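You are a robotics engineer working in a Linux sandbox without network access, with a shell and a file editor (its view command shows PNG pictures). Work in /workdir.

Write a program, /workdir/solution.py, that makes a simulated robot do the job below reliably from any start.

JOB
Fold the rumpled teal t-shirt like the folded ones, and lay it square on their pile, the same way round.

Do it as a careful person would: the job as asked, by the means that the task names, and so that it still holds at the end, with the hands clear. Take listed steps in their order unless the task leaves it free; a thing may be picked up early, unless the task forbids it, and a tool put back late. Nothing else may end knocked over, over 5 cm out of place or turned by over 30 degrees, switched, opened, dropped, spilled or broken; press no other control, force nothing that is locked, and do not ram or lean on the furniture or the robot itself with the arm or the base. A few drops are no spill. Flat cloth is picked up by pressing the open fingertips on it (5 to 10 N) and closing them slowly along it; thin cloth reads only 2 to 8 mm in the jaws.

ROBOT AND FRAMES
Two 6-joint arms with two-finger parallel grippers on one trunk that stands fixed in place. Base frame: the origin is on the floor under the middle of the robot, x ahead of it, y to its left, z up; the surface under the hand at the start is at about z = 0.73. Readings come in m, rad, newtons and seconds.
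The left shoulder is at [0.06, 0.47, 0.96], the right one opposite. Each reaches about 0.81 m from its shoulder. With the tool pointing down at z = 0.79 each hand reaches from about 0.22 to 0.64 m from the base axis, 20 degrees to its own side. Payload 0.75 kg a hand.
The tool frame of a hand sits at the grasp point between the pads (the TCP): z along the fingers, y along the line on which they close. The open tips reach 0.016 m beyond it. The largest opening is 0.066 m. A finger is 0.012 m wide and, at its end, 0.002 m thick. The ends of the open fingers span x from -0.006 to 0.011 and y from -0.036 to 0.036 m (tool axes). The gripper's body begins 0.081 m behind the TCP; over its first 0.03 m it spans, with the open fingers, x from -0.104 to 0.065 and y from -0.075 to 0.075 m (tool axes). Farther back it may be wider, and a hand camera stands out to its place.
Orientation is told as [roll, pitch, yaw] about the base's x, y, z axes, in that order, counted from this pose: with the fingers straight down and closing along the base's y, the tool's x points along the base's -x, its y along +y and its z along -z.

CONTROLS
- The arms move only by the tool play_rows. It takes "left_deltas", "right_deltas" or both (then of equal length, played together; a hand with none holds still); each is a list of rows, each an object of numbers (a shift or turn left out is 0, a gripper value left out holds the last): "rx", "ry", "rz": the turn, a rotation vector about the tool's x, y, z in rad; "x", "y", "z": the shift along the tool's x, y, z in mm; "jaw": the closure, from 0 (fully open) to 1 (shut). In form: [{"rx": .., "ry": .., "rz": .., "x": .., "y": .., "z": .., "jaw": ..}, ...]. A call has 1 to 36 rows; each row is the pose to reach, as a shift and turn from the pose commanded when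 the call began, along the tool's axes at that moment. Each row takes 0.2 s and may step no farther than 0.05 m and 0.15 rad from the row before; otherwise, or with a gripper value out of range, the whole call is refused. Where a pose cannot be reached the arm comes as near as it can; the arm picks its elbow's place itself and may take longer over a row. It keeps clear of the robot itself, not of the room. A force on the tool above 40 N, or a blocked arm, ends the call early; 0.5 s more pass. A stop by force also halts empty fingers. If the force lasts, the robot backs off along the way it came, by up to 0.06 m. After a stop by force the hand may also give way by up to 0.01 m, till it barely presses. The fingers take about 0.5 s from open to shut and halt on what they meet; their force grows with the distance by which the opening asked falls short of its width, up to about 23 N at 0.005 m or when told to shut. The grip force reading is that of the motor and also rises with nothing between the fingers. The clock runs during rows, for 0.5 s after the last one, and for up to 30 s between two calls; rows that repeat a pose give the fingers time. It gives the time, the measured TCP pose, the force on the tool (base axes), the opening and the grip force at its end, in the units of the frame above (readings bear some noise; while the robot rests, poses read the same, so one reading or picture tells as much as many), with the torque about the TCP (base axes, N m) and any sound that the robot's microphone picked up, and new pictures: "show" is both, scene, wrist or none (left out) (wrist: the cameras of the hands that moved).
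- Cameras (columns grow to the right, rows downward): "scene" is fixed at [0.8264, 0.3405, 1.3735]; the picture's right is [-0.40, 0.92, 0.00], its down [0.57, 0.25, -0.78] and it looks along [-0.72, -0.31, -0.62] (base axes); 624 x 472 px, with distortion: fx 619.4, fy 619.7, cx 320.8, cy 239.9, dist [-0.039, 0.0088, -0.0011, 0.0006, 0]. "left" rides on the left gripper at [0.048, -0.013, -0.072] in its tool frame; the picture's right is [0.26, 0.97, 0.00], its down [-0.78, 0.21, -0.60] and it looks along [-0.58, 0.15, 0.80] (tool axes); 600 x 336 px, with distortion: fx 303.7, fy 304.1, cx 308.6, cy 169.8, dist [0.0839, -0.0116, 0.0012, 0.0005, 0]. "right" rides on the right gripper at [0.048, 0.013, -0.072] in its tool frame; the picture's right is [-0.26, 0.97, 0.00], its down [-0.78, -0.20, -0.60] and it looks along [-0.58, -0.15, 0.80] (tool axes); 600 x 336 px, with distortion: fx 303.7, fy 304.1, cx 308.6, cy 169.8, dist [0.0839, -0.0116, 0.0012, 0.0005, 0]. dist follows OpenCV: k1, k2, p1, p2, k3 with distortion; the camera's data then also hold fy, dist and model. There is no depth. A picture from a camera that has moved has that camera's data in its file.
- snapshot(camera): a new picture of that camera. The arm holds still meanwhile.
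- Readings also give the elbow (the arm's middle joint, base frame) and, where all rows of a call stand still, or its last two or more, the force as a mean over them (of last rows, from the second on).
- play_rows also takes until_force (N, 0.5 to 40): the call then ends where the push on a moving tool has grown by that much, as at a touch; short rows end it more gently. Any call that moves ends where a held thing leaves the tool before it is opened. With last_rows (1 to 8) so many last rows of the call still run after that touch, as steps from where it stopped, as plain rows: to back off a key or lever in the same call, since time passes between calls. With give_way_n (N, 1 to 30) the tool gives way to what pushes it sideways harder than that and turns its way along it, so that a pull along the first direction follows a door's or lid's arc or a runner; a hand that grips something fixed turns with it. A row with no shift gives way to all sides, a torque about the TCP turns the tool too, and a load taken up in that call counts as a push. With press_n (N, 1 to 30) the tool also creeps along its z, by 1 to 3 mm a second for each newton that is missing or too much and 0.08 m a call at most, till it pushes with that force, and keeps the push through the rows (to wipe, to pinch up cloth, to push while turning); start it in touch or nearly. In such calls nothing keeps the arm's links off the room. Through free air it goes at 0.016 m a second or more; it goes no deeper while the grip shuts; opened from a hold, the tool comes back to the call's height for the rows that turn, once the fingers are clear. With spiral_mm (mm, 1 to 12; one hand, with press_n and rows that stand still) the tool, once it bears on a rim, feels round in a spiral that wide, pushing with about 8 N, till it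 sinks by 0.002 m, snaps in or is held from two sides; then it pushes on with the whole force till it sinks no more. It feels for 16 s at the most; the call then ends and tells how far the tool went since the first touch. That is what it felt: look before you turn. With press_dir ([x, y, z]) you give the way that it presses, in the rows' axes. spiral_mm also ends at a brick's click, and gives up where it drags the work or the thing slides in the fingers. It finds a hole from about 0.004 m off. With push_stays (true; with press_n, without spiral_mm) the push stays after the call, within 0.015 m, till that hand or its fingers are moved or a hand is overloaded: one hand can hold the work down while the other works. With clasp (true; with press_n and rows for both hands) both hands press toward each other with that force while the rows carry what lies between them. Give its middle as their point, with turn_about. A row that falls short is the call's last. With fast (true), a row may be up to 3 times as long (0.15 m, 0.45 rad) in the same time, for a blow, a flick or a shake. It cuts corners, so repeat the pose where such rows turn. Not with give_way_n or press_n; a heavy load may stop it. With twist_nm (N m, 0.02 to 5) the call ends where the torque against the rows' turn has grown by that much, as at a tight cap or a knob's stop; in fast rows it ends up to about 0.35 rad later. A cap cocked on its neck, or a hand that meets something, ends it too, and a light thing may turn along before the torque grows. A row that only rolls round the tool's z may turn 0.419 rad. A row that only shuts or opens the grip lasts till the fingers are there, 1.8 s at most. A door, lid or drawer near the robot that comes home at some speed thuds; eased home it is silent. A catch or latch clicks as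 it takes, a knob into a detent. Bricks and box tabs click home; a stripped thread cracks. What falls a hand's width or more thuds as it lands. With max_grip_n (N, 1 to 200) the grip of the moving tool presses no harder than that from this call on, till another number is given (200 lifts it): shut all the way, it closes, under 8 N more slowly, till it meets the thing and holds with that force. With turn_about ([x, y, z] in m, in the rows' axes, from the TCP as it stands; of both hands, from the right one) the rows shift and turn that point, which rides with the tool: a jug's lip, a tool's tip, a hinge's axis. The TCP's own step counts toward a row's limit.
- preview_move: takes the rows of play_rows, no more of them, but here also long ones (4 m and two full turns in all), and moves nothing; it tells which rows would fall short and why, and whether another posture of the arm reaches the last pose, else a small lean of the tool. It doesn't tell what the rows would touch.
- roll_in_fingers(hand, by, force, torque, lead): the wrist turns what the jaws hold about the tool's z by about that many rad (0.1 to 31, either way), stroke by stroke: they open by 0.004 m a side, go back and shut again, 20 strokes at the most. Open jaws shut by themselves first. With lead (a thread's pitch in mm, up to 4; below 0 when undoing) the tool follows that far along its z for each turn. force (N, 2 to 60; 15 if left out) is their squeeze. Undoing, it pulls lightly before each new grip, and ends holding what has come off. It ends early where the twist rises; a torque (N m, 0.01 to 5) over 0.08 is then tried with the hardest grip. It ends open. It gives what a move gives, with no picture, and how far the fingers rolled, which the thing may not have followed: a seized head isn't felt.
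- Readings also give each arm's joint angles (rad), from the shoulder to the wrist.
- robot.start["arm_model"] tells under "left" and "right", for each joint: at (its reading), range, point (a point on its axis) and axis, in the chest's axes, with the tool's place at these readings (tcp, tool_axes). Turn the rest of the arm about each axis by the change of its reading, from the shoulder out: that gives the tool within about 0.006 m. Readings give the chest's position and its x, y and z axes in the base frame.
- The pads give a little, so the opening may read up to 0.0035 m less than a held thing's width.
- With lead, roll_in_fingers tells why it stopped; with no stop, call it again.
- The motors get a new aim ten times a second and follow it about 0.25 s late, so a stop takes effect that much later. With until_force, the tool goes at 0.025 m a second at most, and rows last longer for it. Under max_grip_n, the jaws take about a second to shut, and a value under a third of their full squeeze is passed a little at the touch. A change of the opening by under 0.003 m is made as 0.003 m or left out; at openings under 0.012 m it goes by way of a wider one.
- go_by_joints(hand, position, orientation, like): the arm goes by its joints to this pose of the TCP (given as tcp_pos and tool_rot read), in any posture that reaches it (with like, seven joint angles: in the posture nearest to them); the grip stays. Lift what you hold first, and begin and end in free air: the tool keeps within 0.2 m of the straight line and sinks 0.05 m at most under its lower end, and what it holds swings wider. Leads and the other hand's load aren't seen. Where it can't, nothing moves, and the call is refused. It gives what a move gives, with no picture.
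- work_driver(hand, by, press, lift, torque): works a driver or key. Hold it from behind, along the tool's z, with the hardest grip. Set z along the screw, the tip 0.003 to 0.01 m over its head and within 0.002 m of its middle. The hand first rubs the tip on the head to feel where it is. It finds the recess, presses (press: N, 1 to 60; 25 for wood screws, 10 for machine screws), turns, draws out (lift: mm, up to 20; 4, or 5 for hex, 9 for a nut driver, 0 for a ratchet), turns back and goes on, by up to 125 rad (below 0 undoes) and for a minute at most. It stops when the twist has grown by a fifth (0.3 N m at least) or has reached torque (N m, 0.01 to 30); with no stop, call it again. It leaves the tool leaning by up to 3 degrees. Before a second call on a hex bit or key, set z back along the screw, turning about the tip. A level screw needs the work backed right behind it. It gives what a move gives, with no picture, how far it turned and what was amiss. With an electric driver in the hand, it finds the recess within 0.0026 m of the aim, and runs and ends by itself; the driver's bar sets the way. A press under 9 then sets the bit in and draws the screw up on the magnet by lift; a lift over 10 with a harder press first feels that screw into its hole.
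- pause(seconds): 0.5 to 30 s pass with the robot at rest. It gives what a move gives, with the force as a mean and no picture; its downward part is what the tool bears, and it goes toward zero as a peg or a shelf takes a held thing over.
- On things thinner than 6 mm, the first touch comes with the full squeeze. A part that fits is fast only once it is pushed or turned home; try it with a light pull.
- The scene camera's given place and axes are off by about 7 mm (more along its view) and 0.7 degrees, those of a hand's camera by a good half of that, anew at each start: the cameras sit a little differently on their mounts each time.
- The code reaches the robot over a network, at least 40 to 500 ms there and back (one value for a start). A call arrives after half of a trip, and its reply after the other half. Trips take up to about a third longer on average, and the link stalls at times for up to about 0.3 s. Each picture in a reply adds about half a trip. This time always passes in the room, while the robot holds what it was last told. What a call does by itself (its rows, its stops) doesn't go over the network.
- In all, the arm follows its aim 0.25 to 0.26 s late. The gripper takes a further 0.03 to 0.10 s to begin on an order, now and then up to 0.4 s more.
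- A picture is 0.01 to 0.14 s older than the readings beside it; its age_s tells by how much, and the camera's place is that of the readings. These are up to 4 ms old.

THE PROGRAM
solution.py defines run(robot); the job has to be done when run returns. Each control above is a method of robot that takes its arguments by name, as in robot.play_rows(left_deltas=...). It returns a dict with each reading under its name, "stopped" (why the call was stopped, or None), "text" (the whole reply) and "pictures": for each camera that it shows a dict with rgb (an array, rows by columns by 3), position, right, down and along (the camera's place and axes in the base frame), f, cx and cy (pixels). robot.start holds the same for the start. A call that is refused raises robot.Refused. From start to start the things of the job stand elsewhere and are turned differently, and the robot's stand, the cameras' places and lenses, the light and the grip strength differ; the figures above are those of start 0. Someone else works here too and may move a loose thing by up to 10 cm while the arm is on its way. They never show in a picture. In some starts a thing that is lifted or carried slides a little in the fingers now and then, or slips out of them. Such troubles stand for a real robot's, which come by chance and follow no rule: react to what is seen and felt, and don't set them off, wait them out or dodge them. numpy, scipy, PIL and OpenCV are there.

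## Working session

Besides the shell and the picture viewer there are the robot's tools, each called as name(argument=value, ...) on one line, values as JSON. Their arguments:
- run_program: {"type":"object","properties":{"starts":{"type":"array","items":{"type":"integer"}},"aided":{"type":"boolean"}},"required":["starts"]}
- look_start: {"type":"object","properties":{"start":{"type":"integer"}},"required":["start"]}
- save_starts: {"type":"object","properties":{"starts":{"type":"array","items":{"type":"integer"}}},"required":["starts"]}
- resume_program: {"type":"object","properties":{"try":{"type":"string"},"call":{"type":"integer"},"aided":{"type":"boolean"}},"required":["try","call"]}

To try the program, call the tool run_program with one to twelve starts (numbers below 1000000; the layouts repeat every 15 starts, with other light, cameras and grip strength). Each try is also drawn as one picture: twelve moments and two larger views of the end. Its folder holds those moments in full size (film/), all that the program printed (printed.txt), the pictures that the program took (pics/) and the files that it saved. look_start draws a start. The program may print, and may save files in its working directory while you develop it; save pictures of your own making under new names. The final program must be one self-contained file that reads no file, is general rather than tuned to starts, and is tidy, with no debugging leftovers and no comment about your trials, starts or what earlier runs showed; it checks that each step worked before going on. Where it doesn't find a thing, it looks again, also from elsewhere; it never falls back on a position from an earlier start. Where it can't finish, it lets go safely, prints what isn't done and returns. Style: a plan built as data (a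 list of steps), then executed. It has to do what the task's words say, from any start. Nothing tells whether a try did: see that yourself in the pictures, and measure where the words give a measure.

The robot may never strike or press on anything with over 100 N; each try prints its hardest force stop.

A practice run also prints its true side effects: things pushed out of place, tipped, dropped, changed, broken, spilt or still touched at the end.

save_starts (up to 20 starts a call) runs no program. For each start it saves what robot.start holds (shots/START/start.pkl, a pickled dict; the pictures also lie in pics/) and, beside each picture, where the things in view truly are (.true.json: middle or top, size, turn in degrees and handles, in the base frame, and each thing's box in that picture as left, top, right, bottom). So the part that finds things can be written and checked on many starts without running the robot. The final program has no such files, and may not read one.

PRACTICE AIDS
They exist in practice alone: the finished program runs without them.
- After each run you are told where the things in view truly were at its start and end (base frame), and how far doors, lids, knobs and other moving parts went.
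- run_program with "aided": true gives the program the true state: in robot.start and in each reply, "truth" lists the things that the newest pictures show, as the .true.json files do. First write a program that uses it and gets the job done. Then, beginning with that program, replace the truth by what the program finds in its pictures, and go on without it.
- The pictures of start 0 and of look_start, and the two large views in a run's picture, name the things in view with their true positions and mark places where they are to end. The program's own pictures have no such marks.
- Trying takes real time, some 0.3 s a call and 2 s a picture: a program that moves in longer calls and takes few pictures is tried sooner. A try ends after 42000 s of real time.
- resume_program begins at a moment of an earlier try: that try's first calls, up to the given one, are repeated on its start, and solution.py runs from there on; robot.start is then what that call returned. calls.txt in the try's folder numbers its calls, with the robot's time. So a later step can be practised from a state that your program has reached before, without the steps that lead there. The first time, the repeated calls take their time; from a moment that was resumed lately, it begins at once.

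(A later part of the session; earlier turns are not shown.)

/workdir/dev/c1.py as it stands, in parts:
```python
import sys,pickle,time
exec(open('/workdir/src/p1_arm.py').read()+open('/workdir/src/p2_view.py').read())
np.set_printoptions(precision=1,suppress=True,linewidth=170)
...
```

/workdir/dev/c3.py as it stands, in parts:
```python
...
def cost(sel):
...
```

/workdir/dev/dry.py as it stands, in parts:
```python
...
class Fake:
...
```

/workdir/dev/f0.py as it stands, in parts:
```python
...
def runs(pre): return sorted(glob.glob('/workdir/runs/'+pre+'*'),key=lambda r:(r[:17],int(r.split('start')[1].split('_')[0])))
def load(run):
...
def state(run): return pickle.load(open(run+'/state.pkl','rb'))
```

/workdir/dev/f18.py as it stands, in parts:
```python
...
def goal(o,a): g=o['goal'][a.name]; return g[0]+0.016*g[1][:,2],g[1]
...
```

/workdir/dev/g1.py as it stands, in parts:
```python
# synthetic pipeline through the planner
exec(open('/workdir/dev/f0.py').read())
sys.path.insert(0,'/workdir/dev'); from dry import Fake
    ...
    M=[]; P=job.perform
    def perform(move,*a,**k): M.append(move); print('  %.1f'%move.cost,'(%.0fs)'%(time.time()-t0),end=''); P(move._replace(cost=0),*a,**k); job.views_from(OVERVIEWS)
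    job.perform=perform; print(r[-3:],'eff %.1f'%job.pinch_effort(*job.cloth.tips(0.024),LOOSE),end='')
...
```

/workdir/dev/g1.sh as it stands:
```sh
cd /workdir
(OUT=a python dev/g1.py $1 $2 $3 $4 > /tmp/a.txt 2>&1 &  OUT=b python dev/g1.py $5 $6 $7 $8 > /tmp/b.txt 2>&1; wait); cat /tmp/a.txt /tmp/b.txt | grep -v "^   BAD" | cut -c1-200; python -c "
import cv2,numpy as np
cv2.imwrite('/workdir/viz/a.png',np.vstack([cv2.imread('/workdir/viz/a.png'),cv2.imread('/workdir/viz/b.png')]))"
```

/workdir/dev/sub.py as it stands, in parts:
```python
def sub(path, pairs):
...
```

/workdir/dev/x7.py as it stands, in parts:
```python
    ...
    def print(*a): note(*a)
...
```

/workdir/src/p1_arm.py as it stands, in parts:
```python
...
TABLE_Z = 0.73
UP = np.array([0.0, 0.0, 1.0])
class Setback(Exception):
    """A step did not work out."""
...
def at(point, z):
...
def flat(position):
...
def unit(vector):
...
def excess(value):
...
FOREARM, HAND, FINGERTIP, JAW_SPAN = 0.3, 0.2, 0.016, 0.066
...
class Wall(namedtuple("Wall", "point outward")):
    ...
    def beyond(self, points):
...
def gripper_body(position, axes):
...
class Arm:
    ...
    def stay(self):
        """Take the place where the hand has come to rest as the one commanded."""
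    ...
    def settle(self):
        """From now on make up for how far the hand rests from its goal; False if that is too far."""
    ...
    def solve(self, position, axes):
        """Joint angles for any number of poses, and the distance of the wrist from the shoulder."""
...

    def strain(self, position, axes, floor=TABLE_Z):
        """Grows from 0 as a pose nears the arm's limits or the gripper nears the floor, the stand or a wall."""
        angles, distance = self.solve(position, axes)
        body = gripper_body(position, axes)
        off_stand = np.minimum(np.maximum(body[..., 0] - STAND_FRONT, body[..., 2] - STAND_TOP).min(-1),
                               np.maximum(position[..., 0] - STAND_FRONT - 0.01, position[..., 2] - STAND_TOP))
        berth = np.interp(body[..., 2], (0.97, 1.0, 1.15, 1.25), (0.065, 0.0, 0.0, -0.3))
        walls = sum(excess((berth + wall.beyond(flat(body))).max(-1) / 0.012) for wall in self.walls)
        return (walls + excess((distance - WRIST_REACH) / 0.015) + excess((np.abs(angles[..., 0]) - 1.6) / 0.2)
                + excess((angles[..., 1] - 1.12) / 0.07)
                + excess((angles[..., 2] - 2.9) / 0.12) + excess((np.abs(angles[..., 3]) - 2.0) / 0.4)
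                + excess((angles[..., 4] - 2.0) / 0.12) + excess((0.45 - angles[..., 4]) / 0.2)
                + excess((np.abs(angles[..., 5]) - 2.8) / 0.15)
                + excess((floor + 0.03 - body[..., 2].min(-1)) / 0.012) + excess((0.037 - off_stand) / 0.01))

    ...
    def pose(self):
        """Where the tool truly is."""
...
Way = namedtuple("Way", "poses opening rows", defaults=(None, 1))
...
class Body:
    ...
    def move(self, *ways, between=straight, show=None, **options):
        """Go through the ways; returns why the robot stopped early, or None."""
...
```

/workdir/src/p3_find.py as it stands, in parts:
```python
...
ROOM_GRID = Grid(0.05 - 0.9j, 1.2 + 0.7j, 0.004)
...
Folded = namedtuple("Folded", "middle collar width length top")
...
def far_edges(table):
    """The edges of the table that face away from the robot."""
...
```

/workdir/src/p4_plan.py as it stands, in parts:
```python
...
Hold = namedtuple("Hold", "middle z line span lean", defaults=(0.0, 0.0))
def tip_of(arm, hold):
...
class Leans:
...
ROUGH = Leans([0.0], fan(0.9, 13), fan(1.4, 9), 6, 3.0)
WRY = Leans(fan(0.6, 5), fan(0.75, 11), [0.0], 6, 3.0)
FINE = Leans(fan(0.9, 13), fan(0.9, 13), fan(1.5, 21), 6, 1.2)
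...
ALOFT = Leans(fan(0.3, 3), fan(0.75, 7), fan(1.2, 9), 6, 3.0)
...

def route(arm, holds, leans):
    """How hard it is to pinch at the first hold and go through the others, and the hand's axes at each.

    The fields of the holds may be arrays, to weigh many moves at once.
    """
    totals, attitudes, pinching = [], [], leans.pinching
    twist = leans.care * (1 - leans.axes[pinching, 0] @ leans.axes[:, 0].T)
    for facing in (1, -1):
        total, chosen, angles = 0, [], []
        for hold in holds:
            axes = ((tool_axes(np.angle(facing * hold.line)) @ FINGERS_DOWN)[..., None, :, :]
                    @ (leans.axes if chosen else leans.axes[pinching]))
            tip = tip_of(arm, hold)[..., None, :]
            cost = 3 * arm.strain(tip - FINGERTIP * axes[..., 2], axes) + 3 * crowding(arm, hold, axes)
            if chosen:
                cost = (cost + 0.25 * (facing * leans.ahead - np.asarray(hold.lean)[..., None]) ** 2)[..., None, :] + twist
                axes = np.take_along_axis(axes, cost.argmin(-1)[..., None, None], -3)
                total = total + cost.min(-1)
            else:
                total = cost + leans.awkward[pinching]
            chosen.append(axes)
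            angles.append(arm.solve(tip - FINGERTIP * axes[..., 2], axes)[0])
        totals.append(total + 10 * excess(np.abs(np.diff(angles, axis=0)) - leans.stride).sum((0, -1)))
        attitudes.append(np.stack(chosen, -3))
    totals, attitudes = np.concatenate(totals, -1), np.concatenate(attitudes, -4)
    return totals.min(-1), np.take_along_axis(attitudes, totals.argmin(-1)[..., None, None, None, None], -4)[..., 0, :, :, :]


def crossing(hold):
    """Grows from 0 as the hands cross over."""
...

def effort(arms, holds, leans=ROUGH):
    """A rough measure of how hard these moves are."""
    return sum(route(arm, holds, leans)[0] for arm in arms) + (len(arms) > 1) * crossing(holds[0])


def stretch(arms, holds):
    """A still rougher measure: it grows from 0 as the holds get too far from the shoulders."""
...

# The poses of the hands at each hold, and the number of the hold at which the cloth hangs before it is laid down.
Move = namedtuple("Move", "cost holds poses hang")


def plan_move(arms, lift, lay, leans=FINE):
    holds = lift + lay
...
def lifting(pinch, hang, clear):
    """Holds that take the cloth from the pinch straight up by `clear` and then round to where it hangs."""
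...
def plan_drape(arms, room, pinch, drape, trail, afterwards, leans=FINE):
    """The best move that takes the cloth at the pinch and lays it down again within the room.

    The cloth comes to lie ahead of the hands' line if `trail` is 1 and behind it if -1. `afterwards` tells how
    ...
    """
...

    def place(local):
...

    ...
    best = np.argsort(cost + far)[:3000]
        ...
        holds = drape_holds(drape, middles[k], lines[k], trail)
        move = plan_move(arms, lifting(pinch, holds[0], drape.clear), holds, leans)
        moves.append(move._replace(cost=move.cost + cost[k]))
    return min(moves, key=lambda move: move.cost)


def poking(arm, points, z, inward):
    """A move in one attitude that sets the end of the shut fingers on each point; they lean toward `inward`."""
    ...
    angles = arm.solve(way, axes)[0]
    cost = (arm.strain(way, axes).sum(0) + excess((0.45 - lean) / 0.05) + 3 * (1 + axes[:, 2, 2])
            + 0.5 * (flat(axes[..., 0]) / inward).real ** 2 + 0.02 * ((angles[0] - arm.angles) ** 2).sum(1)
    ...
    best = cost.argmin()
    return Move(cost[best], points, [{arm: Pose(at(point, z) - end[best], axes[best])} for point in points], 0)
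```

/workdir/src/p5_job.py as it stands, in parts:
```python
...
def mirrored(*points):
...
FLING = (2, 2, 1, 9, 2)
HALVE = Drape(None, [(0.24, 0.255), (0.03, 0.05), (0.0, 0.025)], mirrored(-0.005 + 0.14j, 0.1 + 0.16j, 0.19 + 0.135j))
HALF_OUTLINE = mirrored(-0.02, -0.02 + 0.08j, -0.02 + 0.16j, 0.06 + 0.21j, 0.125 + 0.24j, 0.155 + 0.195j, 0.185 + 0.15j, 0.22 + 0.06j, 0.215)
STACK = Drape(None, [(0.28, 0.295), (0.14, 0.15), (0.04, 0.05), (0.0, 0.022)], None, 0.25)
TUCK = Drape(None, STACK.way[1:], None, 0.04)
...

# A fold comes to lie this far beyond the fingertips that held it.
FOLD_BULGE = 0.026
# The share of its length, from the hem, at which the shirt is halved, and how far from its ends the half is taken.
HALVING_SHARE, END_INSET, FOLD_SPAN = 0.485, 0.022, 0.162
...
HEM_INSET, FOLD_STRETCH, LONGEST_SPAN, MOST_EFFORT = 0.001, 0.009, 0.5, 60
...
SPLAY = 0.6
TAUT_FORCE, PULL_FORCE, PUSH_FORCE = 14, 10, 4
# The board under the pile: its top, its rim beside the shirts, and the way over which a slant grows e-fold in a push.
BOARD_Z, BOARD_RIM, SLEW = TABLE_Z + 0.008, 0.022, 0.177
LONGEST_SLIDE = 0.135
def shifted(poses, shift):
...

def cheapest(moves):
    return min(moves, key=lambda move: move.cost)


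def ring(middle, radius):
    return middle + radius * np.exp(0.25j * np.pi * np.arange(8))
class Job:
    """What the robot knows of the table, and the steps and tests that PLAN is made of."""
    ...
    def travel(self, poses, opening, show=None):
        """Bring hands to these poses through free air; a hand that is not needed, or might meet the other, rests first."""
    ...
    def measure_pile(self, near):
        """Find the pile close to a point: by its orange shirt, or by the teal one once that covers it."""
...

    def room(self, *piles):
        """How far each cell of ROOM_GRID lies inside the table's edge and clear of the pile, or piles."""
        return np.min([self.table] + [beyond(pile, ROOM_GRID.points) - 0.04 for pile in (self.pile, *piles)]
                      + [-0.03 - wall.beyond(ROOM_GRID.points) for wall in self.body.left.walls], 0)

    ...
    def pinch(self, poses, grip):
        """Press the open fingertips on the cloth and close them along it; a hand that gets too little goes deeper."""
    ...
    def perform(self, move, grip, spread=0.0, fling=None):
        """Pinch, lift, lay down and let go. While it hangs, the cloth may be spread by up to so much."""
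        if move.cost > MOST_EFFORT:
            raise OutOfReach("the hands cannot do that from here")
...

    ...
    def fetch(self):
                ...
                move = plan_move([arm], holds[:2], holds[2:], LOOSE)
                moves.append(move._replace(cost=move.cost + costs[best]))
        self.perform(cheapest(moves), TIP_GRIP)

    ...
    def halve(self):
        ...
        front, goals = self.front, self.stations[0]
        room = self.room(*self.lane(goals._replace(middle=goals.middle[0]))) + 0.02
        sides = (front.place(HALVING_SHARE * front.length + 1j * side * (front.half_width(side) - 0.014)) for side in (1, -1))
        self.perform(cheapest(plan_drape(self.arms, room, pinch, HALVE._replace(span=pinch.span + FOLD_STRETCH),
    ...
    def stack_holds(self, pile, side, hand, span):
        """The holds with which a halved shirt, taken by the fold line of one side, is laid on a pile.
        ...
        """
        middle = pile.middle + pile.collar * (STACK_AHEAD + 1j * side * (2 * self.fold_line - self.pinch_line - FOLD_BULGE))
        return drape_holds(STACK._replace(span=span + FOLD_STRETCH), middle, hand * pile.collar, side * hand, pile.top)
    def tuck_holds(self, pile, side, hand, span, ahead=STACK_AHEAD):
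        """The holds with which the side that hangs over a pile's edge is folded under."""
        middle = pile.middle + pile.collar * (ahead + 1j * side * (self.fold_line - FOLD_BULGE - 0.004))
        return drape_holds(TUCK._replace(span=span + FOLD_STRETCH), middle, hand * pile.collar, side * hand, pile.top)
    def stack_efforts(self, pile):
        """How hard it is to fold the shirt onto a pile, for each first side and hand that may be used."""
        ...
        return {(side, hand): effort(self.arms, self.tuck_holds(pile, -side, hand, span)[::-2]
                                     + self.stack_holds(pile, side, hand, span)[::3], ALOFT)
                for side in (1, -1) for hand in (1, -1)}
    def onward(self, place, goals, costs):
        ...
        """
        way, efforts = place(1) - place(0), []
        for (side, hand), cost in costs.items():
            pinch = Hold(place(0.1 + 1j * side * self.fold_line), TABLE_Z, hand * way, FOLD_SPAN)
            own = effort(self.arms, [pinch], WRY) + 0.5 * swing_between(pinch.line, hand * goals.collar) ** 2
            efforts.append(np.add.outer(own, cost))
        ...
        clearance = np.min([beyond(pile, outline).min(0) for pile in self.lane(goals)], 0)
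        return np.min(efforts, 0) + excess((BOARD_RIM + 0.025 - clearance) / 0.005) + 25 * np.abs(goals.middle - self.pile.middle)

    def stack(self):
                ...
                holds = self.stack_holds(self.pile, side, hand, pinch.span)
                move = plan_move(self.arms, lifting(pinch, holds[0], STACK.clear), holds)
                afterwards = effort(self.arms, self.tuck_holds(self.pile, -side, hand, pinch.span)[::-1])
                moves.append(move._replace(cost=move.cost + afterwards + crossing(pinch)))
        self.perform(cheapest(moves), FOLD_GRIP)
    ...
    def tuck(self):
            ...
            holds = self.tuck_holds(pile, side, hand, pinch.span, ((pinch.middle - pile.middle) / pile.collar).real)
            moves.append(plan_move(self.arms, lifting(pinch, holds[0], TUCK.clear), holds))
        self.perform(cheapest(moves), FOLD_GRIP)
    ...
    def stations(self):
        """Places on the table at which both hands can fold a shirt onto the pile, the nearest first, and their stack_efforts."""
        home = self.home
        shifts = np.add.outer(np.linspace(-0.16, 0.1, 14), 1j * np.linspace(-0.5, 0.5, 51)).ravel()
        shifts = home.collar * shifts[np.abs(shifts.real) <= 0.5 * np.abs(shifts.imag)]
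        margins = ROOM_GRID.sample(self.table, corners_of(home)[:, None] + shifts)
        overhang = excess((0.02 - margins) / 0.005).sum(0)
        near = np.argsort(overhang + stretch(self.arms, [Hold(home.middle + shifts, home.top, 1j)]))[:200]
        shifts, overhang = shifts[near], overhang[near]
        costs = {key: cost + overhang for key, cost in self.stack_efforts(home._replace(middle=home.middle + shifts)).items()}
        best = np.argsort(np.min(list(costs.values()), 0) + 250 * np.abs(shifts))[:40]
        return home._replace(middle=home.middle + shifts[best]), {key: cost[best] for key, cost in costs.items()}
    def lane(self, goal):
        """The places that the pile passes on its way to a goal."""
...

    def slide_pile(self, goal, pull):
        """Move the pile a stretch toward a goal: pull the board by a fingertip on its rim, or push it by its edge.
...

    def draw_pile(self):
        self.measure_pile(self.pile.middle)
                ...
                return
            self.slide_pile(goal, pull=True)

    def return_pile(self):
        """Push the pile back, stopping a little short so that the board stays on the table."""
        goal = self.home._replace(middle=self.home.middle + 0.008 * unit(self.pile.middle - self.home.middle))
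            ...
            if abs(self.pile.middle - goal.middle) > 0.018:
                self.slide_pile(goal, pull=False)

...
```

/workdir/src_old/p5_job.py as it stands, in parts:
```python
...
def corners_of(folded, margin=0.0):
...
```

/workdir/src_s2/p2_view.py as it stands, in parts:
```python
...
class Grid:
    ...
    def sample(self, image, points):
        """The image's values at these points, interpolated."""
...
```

```bash
cd /workdir; cp -r src src_s3; cat dev/sub.py; cat > /tmp/e.py <<'E'
import sys; sys.path.insert(0,'/workdir/dev')
from sub import sub
sub('p1_arm.py',[
('''    def strain(self, position, axes, floor=TABLE_Z):
        """Grows from 0 as a pose nears the arm's limits or the gripper nears the floor, the stand or a wall."""
        angles, distance = self.solve(position, axes)
        body = gripper_body(position, axes)
''','''    def strain(self, position, axes, floor=TABLE_Z, pile=None):
        """Grows from 0 as a pose nears the arm's limits or the gripper nears the floor, the pile, the stand or a wall."""
        angles, distance = self.solve(position, axes)
        body = gripper_body(position, axes)
        if pile:
            floor = np.where(beyond(pile, flat(body).T).T < 0.02, pile.top - 0.005, floor)
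'''),
('excess((floor + 0.03 - body[..., 2].min(-1)) / 0.012)','excess((floor + 0.03 - body[..., 2]).max(-1) / 0.012)'),
])
sub('p4_plan.py',[
('def route(arm, holds, leans):','def route(arm, holds, leans, pile):'),
('arm.strain(tip - FINGERTIP * axes[..., 2], axes) +','arm.strain(tip - FINGERTIP * axes[..., 2], axes, pile=pile) +'),
('def effort(arms, holds, leans=ROUGH):','def effort(arms, holds, leans=ROUGH, pile=None):'),
('route(arm, holds, leans)[0] for','route(arm, holds, leans, pile)[0] for'),
('''# The poses of the hands at each hold, and the number of the hold at which the cloth hangs before it is laid down.
Move = namedtuple("Move", "cost holds poses hang")


def plan_move(arms, lift, lay, leans=FINE):''','''# How hard a move is, the poses of the hands at each hold, the number of the hold at which the cloth hangs before
# it is laid down, and what else speaks against the move.
Move = namedtuple("Move", "effort holds poses hang drawback", defaults=(0, 0.0))


def cheapest(moves):
    return min(moves, key=lambda move: move.effort + move.drawback)


def plan_move(arms, lift, lay, leans=FINE, pile=None):'''),
('route(arm, holds, leans)\n','route(arm, holds, leans, pile)\n'),
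('''        move = plan_move(arms, lifting(pinch, holds[0], drape.clear), holds, leans)
        moves.append(move._replace(cost=move.cost + cost[k]))
    return min(moves, key=lambda move: move.cost)''','''        moves.append(plan_move(arms, lifting(pinch, holds[0], drape.clear), holds, leans)._replace(drawback=cost[k]))
    return cheapest(moves)'''),
('def poking(arm, points, z, inward):','def poking(arm, points, z, inward, least_lean):'),
('excess((0.45 - lean) / 0.05)','excess((least_lean - lean) / 0.05)'),
('for point in points], 0)','for point in points])'),
])
sub('p5_job.py',[
('''def cheapest(moves):
    return min(moves, key=lambda move: move.cost)


''',''),
('mirrored(-0.005 + 0.14j, 0.1 + 0.16j, 0.19 + 0.135j))','mirrored(-0.025 + 0.11j, 0.135j, 0.1 + 0.145j, 0.2 + 0.11j))'),
('HALF_OUTLINE = mirrored(-0.02, -0.02 + 0.08j, -0.02 + 0.16j, 0.06 + 0.21j, 0.125 + 0.24j, 0.155 + 0.195j, 0.185 + 0.15j, 0.22 + 0.06j, 0.215)',
 'HALF_OUTLINE = mirrored(-0.02, -0.02 + 0.08j, -0.02 + 0.16j, 0.06 + 0.195j, 0.12 + 0.22j, 0.15 + 0.18j, 0.18 + 0.14j, 0.215 + 0.06j, 0.21)'),
('''# A fold comes to lie this far beyond the fingertips that held it.
FOLD_BULGE = 0.026''','''# The first side's fold, and the second's, come to lie this far beyond the fingertips that held them.
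STACK_BULGE, TUCK_BULGE = 0.026, 0.018'''),
('self.pinch_line - FOLD_BULGE))','self.pinch_line - STACK_BULGE))'),
('(self.fold_line - FOLD_BULGE - 0.004))','(self.width / 2 - TUCK_BULGE))'),
('TAUT_FORCE, PULL_FORCE, PUSH_FORCE = 14, 10, 4','TAUT_FORCE, SLIDE_FORCE = 14, 10'),
('''and the way over which a slant grows e-fold in a push.
BOARD_Z, BOARD_RIM, SLEW = TABLE_Z + 0.008, 0.022, 0.177''','''and the way over which it swings into line behind a finger.
BOARD_Z, BOARD_RIM, SLEW = TABLE_Z + 0.008, 0.022, 0.31'''),
('if move.cost > MOST_EFFORT:','if move.effort > MOST_EFFORT:'),
('move._replace(cost=move.cost + costs[best])','move._replace(drawback=costs[best])'),
('''    def room(self, *piles):
        """How far each cell of ROOM_GRID lies inside the table's edge and clear of the pile, or piles."""
        return np.min([self.table] + [beyond(pile, ROOM_GRID.points) - 0.04 for pile in (self.pile, *piles)]
''','''    def room(self):
        """How far each cell of ROOM_GRID lies inside the table's edge and clear of the pile."""
        return np.min([self.table, beyond(self.pile, ROOM_GRID.points) - 0.04]
'''),
('''        room = self.room(*self.lane(goals._replace(middle=goals.middle[0]))) + 0.02
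''','''        lane = self.lane(goals._replace(middle=goals.middle[0]))
        room = np.min([self.room()] + [beyond(pile, ROOM_GRID.points) + 0.02 for pile in lane], 0)
'''),
('''                                     + self.stack_holds(pile, side, hand, span)[::3], ALOFT)''','''                                     + self.stack_holds(pile, side, hand, span)[::3], ALOFT, pile)'''),
('''        way, efforts = place(1) - place(0), []
''','''        way, efforts, first = place(1) - place(0), [], goals._replace(middle=np.ravel(goals.middle)[0])
'''),
('effort(self.arms, [pinch], WRY) +','effort(self.arms, [pinch], WRY, first) +'),
('BOARD_RIM + 0.025 - clearance','BOARD_RIM + 0.017 - clearance'),
('''                move = plan_move(self.arms, lifting(pinch, holds[0], STACK.clear), holds)
                afterwards = effort(self.arms, self.tuck_holds(self.pile, -side, hand, pinch.span)[::-1])
                moves.append(move._replace(cost=move.cost + afterwards + crossing(pinch)))''','''                move = plan_move(self.arms, lifting(pinch, holds[0], STACK.clear), holds, pile=self.pile)
                afterwards = effort(self.arms, self.tuck_holds(self.pile, -side, hand, pinch.span)[::-1], ALOFT, self.pile)
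                moves.append(move._replace(drawback=afterwards + crossing(pinch)))'''),
('lifting(pinch, holds[0], TUCK.clear), holds))','lifting(pinch, holds[0], TUCK.clear), holds, pile=pile))'),
('''fold a shirt onto the pile, the nearest first, and their stack_efforts."""
        home = self.home
''','''fold a shirt onto the pile, and their stack_efforts.

        Those that leave most room for the shirt, being furthest to the pile's own side, come first.
        """
        home = self.home
        shoulder = min((flat(arm.shoulder) for arm in self.arms), key=lambda shoulder: abs(shoulder - home.middle))
'''),
('''        margins = ROOM_GRID.sample(self.table, corners_of(home)[:, None] + shifts)
        overhang = excess((0.02 - margins) / 0.005).sum(0)
        near = np.argsort(overhang + stretch(self.arms, [Hold(home.middle + shifts, home.top, 1j)]))[:200]''',
'''        overhang = excess((home.length / 2 + 0.01 - ROOM_GRID.sample(self.table, home.middle + shifts)) / 0.005)
        near = np.argsort(overhang + stretch(self.arms, [Hold(home.middle + shifts, home.top, 1j)])
                          + np.abs(home.middle + shifts - shoulder))[:250]'''),
('+ 250 * np.abs(shifts))[:40]','+ 250 * np.abs(home.middle + shifts - shoulder))[:40]'),
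])
s=open('/workdir/src/p5_job.py').read()
a=s.index('    def slide_pile('); b=s.index('    def draw_pile(')
s=s[:a]+'''    def slide_pile(self, goal, lean):
        """Move the pile a stretch toward a goal by a fingertip on the rim of its board; the finger leans away from the shirts.

        The spot that is touched is the one that also turns the board the way the goal lies.
        """
        body, pile = self.body, self.pile
        shift = goal.middle - pile.middle
        shift /= np.ceil(abs(shift) / LONGEST_SLIDE)
        outward = 1j * pile.collar * np.sign(((self.stations[0].middle[-1] - self.home.middle) / pile.collar).imag)
        spots = outward * ((pile.width + BOARD_RIM) / 2 + 1j * np.linspace(-0.08, 0.08, 33))
        slant = np.clip(np.angle(goal.collar / pile.collar), -abs(shift), abs(shift))
        ways = shift + spots * (np.exp(1j * slant) - 1)
        bearings = np.angle(spots / ways)
        turns = 2 * np.arctan(np.tan(bearings / 2) * np.exp(-np.abs(ways) / SLEW)) - bearings
        margins = ROOM_GRID.sample(self.table, pile.middle + np.array([spots, spots + ways]))
        best = np.argmin(np.abs(turns - slant) + excess((0.03 - margins) / 0.02).sum(0))
        points = pile.middle + spots[best] + np.array([0, ways[best] + 0.012 * unit(ways[best])])
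        first, last = cheapest(poking(arm, points, BOARD_Z, -outward, lean) for arm in self.arms).poses
        arm, aside = next(iter(first)), at(0.015 * outward, 0.0)
        self.travel(shifted(first, 2 * aside + 0.13 * UP), 0.0)
        if (body.move(Way(shifted(first, aside + 0.012 * UP), rows=10), Way(shifted(first, 0.5 * aside + 0.008 * UP)))
                or not arm.settle() or body.move(Way(shifted(first, 0.005 * UP)), Way(first))):
            raise Setback("the hand cannot get at the board")
        self.pile_moved = True
        body.move(Way(first, rows=4), Way(last, rows=int(abs(shift) / 0.014) + 1),
                  press_n=SLIDE_FORCE, press_dir=(-arm.command.axes[2]).tolist())
        rest = {arm: arm.pose()}
        body.move(Way(shifted(rest, lean * 4 * aside + 0.06 * UP)), Way(shifted(rest, 4 * aside + 0.22 * UP)),
                  Way(shifted(rest, 4 * aside + 0.18 * UP), rows=2))
        arm.stay()
        self.measure_pile(pile.middle + shift)

'''+s[b:]
s=s.replace('self.slide_pile(goal, pull=True)','self.slide_pile(goal, 0.45)').replace('self.slide_pile(goal, pull=False)','self.slide_pile(goal, 0.7)').replace('"""Push the pile back, stopping','"""Slide the pile back, stopping')
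open('/workdir/src/p5_job.py','w').write(s)
E
python /tmp/e.py; sed -i 's/move\.cost/move.effort/; s/cost {move.effort:.1f}/cost {move.effort:.1f}+{move.drawback:.1f}/' dev/x7.py
sed -i "s/print('  %.1f'%move.cost/print('  %.1f+%.0f'%(move.effort,move.drawback)/; s/move._replace(cost=0)/move._replace(effort=0)/" dev/g1.py; grep -n "\.cost" src/*.py dev/g1.py dev/g3.py; time bash dev/g1.sh 105 109 112 106 107 108 115 113
```

```text
def sub(path, pairs):
    s=open('/workdir/src/'+path).read()
    for a,b in pairs:
        assert s.count(a)==1,(path,a,s.count(a))
        s=s.replace(a,b)
    open('/workdir/src/'+path,'w').write(s)
105 eff 2.2  2.9+3 (4s)  3.0+0 (7s)  13.0+68 (19s)  station (-0.08+0.36j) (0.44-0.07j) clear -0.017  9.9+1 (1s)  1.1+0 (1s)  bad 0 t 150
106 eff 0.4  0.7+0 (4s)  1.0+0 (7s)  0.7+15 (18s)  station (-0.02+0.22j) (0.41-0.14j) clear 0.052  5.0+3 (1s)  4.2+0 (0s)  bad 0 t 131
109 eff 1.0  1.4+5 (5s)  1.4+0 (7s)  9.8+108 (20s)  station (-0.1+0.5j) (0.37-0.08j) clear -0.012  31.0+25 (2s)   BAD row left 1 [ 0.367 -0.213  0.827] [-1.22  1.24  0.52  0.55  0.57  0.08] 0.598
  5.3+0 (1s)  bad 1 t 159
112 eff 5.2  6.0+5 (4s)  1.4+0 (7s)  7.0+139 (20s)  station (-0.06+0.5j) (0.37-0.08j) clear -0.015  47.3+42 (2s)   BAD row left 1 [ 0.368 -0.216  0.826] [-1.25  1.24  0.57  0.88  0.52 -1.48] 0.595
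  5.3+0 (1s)  bad 2 t 155
107 eff 0.1  0.3+0 (3s)  1.0+0 (7s)  1.1+32 (18s)  station (-0+0.4j) (0.35-0.11j) clear 0.013  20.6+0 (3s)  5.1+0 (1s)  bad 0 t 142
108 eff 0.0  0.3+0 (4s)  1.0+0 (7s)  2.8+27 (18s)  station 0.38j (0.41-0.14j) clear 0.045  3.1+4 (2s)  5.9+0 (1s)  bad 0 t 135
113 eff 2.3  2.6+0 (4s)  1.1+0 (7s)  1.5+13 (16s)  station 0.2j (0.36-0.11j) clear 0.039  11.0+0 (1s)  2.9+0 (1s)  bad 0 t 142
115 eff 0.0  0.3+0 (4s)  1.2+0 (7s)  0.6+14 (18s)  station (-0.08+0.26j) (0.41-0.15j) clear 0.043  4.7+1 (1s)  3.5+0 (0s)  bad 0 t 136
real	2m22.353s
user	3m54.070s
sys	0m16.729s
```

View /workdir/viz/a.png

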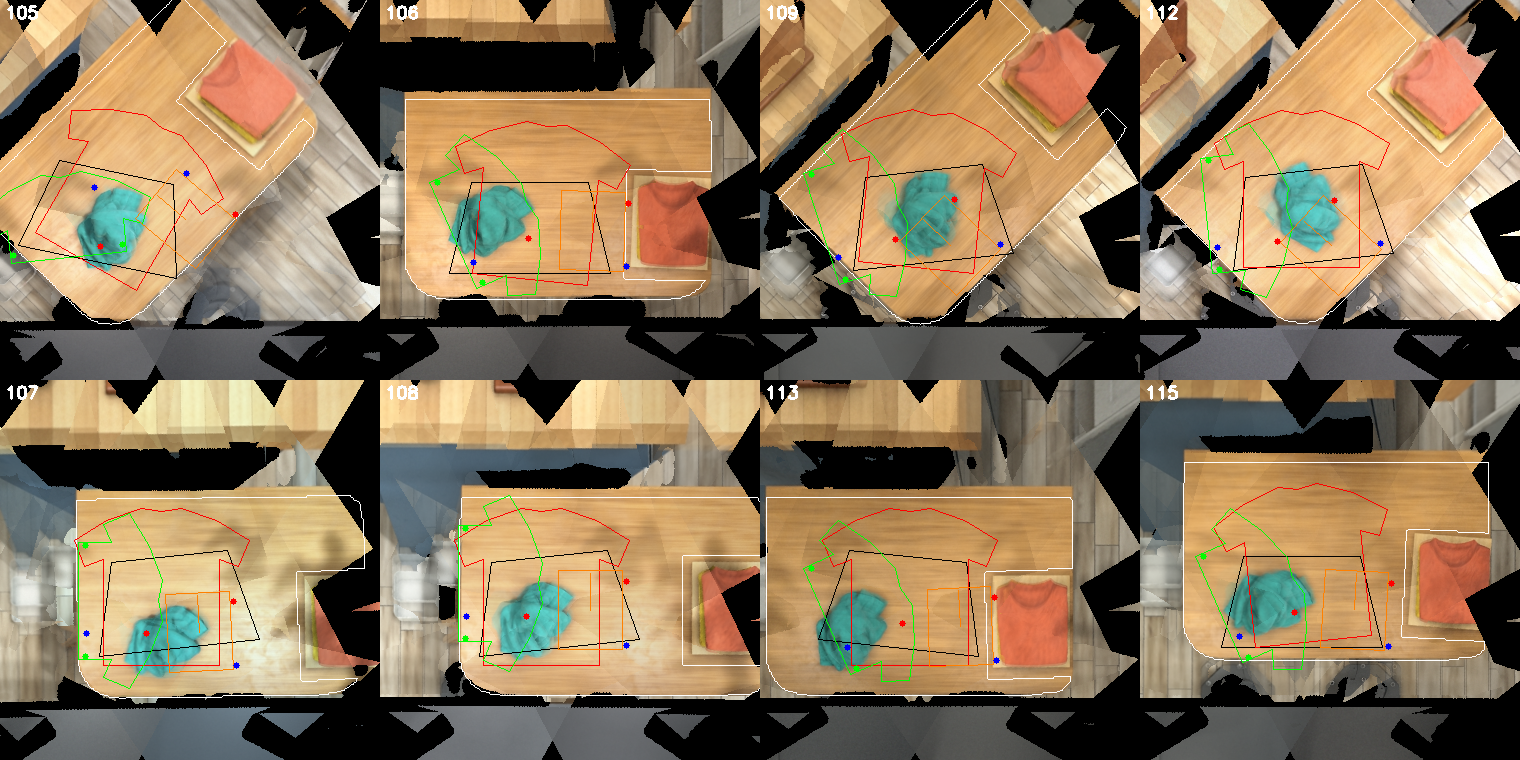

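```bash
cd /workdir; cat > dev/g7.py <<'E'
exec(open('/workdir/dev/g1.py').read().split("T=[]")[0])
r=runs('011_start107')[0]
log,arms,views=load(r); S=state(r)
f=Fake(globals(),log[0]); job=Job(f); job.table=S['table']; job.pile=job.home=H=Folded(*S['pile']); print(H)
print([(j['range']) for j in log[0]['arm_model']['left']['joints']] if 'joints' in log[0]['arm_model']['left'] else log[0]['arm_model']['left'])
for a in job.arms: a.walls=far_edges(job.table)
pinch=Hold(0.37+0.08j,TABLE_Z,1j,0.162); L=job.arms[0]
for t in (0,-15,-30):
  for m in (0.36-0.13j,0.36-0.15j,0.36-0.17j,0.36-0.19j,0.39-0.19j,0.39-0.22j):
    P=H._replace(middle=m,collar=np.exp(1j*np.radians(t))); holds=job.stack_holds(P,-1,-1,FOLD_SPAN)
    mv=plan_move(job.arms,lifting(pinch,holds[0],0.25),holds,pile=P); p=mv.poses[-1][L]; an,d=L.solve(*p); b=gripper_body(*p)
    print(t,m,'%.0f'%mv.effort,[round(float(route(a,mv.holds,FINE,P)[0])) for a in job.arms],'strain',[round(3*float(L.strain(*q[L],pile=P))) for q in mv.poses[-4:]],'reach %.3f'%abs(flat(tip_of(L,holds[-1])-L.shoulder)),'wr %.3f'%d,np.round(an,2),'z',np.round(p.axes[:,2],2),'x',np.round(p.axes[:,0],2),'low',b[b[:,2].argmin()].round(3))
E
python dev/g7.py
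```

```text
Folded(middle=np.complex128(0.3697934779836546-0.5068607958022538j), collar=np.complex128(0.9986295347545738+0.052335956242943835j), width=np.float64(0.17339910341315495), length=np.float64(0.21511457603450718), top=np.float64(0.779))
{'at': [0.93881, 0.45989, 0.0, 1.23273, 0.00262, 1.46224, 0.93759], 'range': [[-3.05433, 3.05433], [-1.81514, 1.22173], [0.0, 0.0], [0.03491, 3.10669], [-3.05433, 3.05433], [-1.8326, 2.19911], [-3.05433, 3.05433]], 'point': [[0.06, 0.47, -0.048], [0.06, 0.47, 0.0], [0.06, 0.47, 0.0], [0.1702, 0.3195, 0.2424], [0.2875, 0.1593, 0.2181], [0.3461, 0.0792, 0.2059], [0.3451, 0.0802, 0.1012]], 'axis': [[0.0, 0.0, -1.0], [0.8069, 0.5907, 0.0], [0.0, 0.0, 0.0], [0.8069, 0.5907, 0.0], [-0.5864, 0.8009, 0.1216], [0.8067, 0.591, -0.0025], [0.0099, -0.0093, 0.9999]], 'slides': [False, False, False, False, False, False, False], 'tcp': [0.3442, 0.0811, 0.0062], 'tool_axes': [[-1.0, 0.0, 0.0091], [0.0001, 1.0, 0.0093], [-0.0091, 0.0093, -0.9999]]}
0 (0.36-0.13j) 19 [19, 0] strain [0, 0, 2, 13] reach 0.726 wr 0.595 [-1.26  1.17  0.58 -0.13  0.74 -0.2 ] z [ 0.1  -0.61 -0.79] x [-0.51  0.65 -0.56] low [ 0.307 -0.167  0.832]
0 (0.36-0.15j) 24 [23, 0] strain [0, 0, 5, 9] reach 0.746 wr 0.581 [-1.22  1.14  0.77 -0.67  0.41  0.28] z [ 0.03 -0.8  -0.6 ] x [-0.54  0.5  -0.68] low [ 0.252 -0.125  0.801]
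0 (0.36-0.17j) 39 [38, 0] strain [0, 0, 6, 29] reach 0.765 wr 0.594 [-1.27  1.23  0.59 -0.23  0.41 -0.27] z [ 0.15 -0.78 -0.6 ] x [-0.6   0.41 -0.68] low [ 0.234 -0.149  0.801]
0 (0.36-0.19j) 74 [74, 0] strain [0, 0, 5, 64] reach 0.784 wr 0.595 [-1.3   1.29  0.58 -0.11  0.18 -0.38] z [ 0.22 -0.86 -0.45] x [-0.56  0.27 -0.78] low [ 0.23  -0.172  0.779]
0 (0.39-0.19j) 68 [68, 0] strain [0, 0, 0, 64] reach 0.792 wr 0.598 [-1.25  1.35  0.51 -0.47  0.12 -0.07] z [ 0.23 -0.89 -0.39] x [-0.59  0.18 -0.78] low [ 0.256 -0.175  0.771]
0 (0.39-0.22j) 137 [136, 0] strain [0, 0, 13, 117] reach 0.821 wr 0.642 [-1.25  1.44  0.2  -0.24  0.51 -0.34] z [ 0.15 -0.83 -0.54] x [-0.66  0.32 -0.68] low [ 0.258 -0.201  0.792]
-15 (0.36-0.13j) 12 [12, 0] strain [0, 0, 0, 9] reach 0.694 wr 0.571 [-1.22  1.02  0.87 -0.43  0.68  0.29] z [-0.06 -0.61 -0.79] x [-0.33  0.76 -0.56] low [ 0.299 -0.152  0.832]
-15 (0.36-0.15j) 14 [14, 0] strain [0, 0, 0, 10] reach 0.713 wr 0.590 [-1.23  1.13  0.65 -0.37  0.78  0.21] z [-0.06 -0.61 -0.79] x [-0.33  0.76 -0.56] low [ 0.299 -0.172  0.832]
-15 (0.36-0.17j) 15 [15, 0] strain [0, 0, 0, 10] reach 0.732 wr 0.580 [-1.23  1.11  0.78 -0.63  0.52  0.39] z [-0.04 -0.75 -0.66] x [-0.39  0.62 -0.68] low [ 0.249 -0.117  0.809]
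-15 (0.36-0.19j) 31 [31, 0] strain [0, 0, 1, 20] reach 0.752 wr 0.592 [-1.23  1.21  0.63 -0.69  0.53  0.34] z [-0.06 -0.79 -0.6 ] x [-0.48  0.56 -0.68] low [ 0.244 -0.137  0.801]
-15 (0.39-0.19j) 17 [17, 0] strain [0, 0, 0, 14] reach 0.760 wr 0.584 [-1.22  1.18  0.73 -0.8   0.34  0.29] z [ 0.06 -0.84 -0.54] x [-0.62  0.39 -0.68] low [ 0.249 -0.14   0.792]
-15 (0.39-0.22j) 69 [69, 0] strain [0, 0, 0, 66] reach 0.788 wr 0.597 [-1.23  1.35  0.53 -1.37  0.26 -0.44] z [ 0.07 -0.94 -0.35] x [-0.94 -0.18  0.3 ] low [ 0.27  -0.17   0.759]
-30 (0.36-0.13j) 17 [10, 7] strain [0, 0, 0, 7] reach 0.659 wr 0.594 [-1.27  1.1   0.59 -0.13  1.14 -1.63] z [-0.02 -0.33 -0.94] x [-0.92 -0.36  0.15] low [ 0.21  -0.1    0.838]
-30 (0.36-0.15j) 14 [13, 1] strain [0, 0, 0, 9] reach 0.678 wr 0.545 [-1.14  0.98  1.1  -1.15  0.65  1.04] z [-0.27 -0.75 -0.6 ] x [-0.32  0.66 -0.68] low [ 0.261 -0.068  0.801]
-30 (0.36-0.17j) 13 [12, 0] strain [0, 0, 0, 9] reach 0.697 wr 0.563 [-1.15  1.05  0.95 -1.06  0.68  0.92] z [-0.27 -0.75 -0.6 ] x [-0.32  0.66 -0.68] low [ 0.261 -0.088  0.801]
-30 (0.36-0.19j) 13 [12, 0] strain [0, 0, 0, 10] reach 0.717 wr 0.581 [-1.17  1.14  0.77 -0.96  0.72  0.79] z [-0.27 -0.75 -0.6 ] x [-0.32  0.66 -0.68] low [ 0.261 -0.108  0.801]
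-30 (0.39-0.19j) 3 [3, 0] strain [0, 0, 0, 1] reach 0.725 wr 0.583 [-1.18  1.12  0.74 -0.66  0.63  0.25] z [-0.1  -0.73 -0.68] x [-0.56  0.61 -0.56] low [ 0.31  -0.168  0.814]
-30 (0.39-0.22j) 15 [15, 0] strain [0, 0, 0, 13] reach 0.753 wr 0.584 [-1.21  1.18  0.73 -0.95  0.42  0.5 ] z [-0.04 -0.84 -0.54] x [-0.57  0.46 -0.68] low [ 0.249 -0.135  0.792]
```

```bash
cd /workdir; ls; wc -l src/*.py; ls dev; ls runs | tail -20
```

```text
__pycache__
dev
mont.py
pics
runs
shots
solution.py
src
src_old
src_s1
src_s2
src_s3
start0
viz
  278 src/p1_arm.py
  260 src/p2_view.py
  257 src/p3_find.py
  234 src/p4_plan.py
  565 src/p5_job.py
 1594 total
base0.py
base1.py
c1.py
c2.py
c3.py
cal0.py
cal1.py
cal2.py
chain.py
chain2.py
dry.py
e1.py
e2.py
e3.py
e4.py
e5.py
e6.py
e7.py
err_31.pkl
err_46.pkl
f0.py
f1.py
f10.py
f11.py
f12.py
f13.py
f14.py
f15.py
f16.py
f17.py
f18.py
f19.py
f2.py
f20.py
f3.py
f4.py
f5.py
f6.py
f7.py
f8.py
f9.py
fake.py
fake_truth.py
g1.py
g1.sh
g2.py
g3.py
g4.py
g5.py
g6.py
g7.py
h1.py
h2.py
mk.sh
sheet.py
sub.py
t1.py
t10.py
t2.py
t3.py
t4.py
t5.py
t6.py
t7.py
t8.py
t9.py
v1.py
v10.py
v2.py
v3.py
v4.py
v5.py
v6.py
v7.py
v8.py
v9.py
vis0.py
why.py
wrap.py
x1.py
x2.py
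x3.py
x4.py
x5.py
x6.py
x7.py
x8.py
x9.py
y.py
020_start105
020_start107
020_start111
020_start113
020_start115
020_start116
021_start111
022_start111
023_start105
023_start106
023_start107
023_start111
023_start113
023_start115
024_start115
025_start115
026_start115
027_start115
028_start115
029_start115
```

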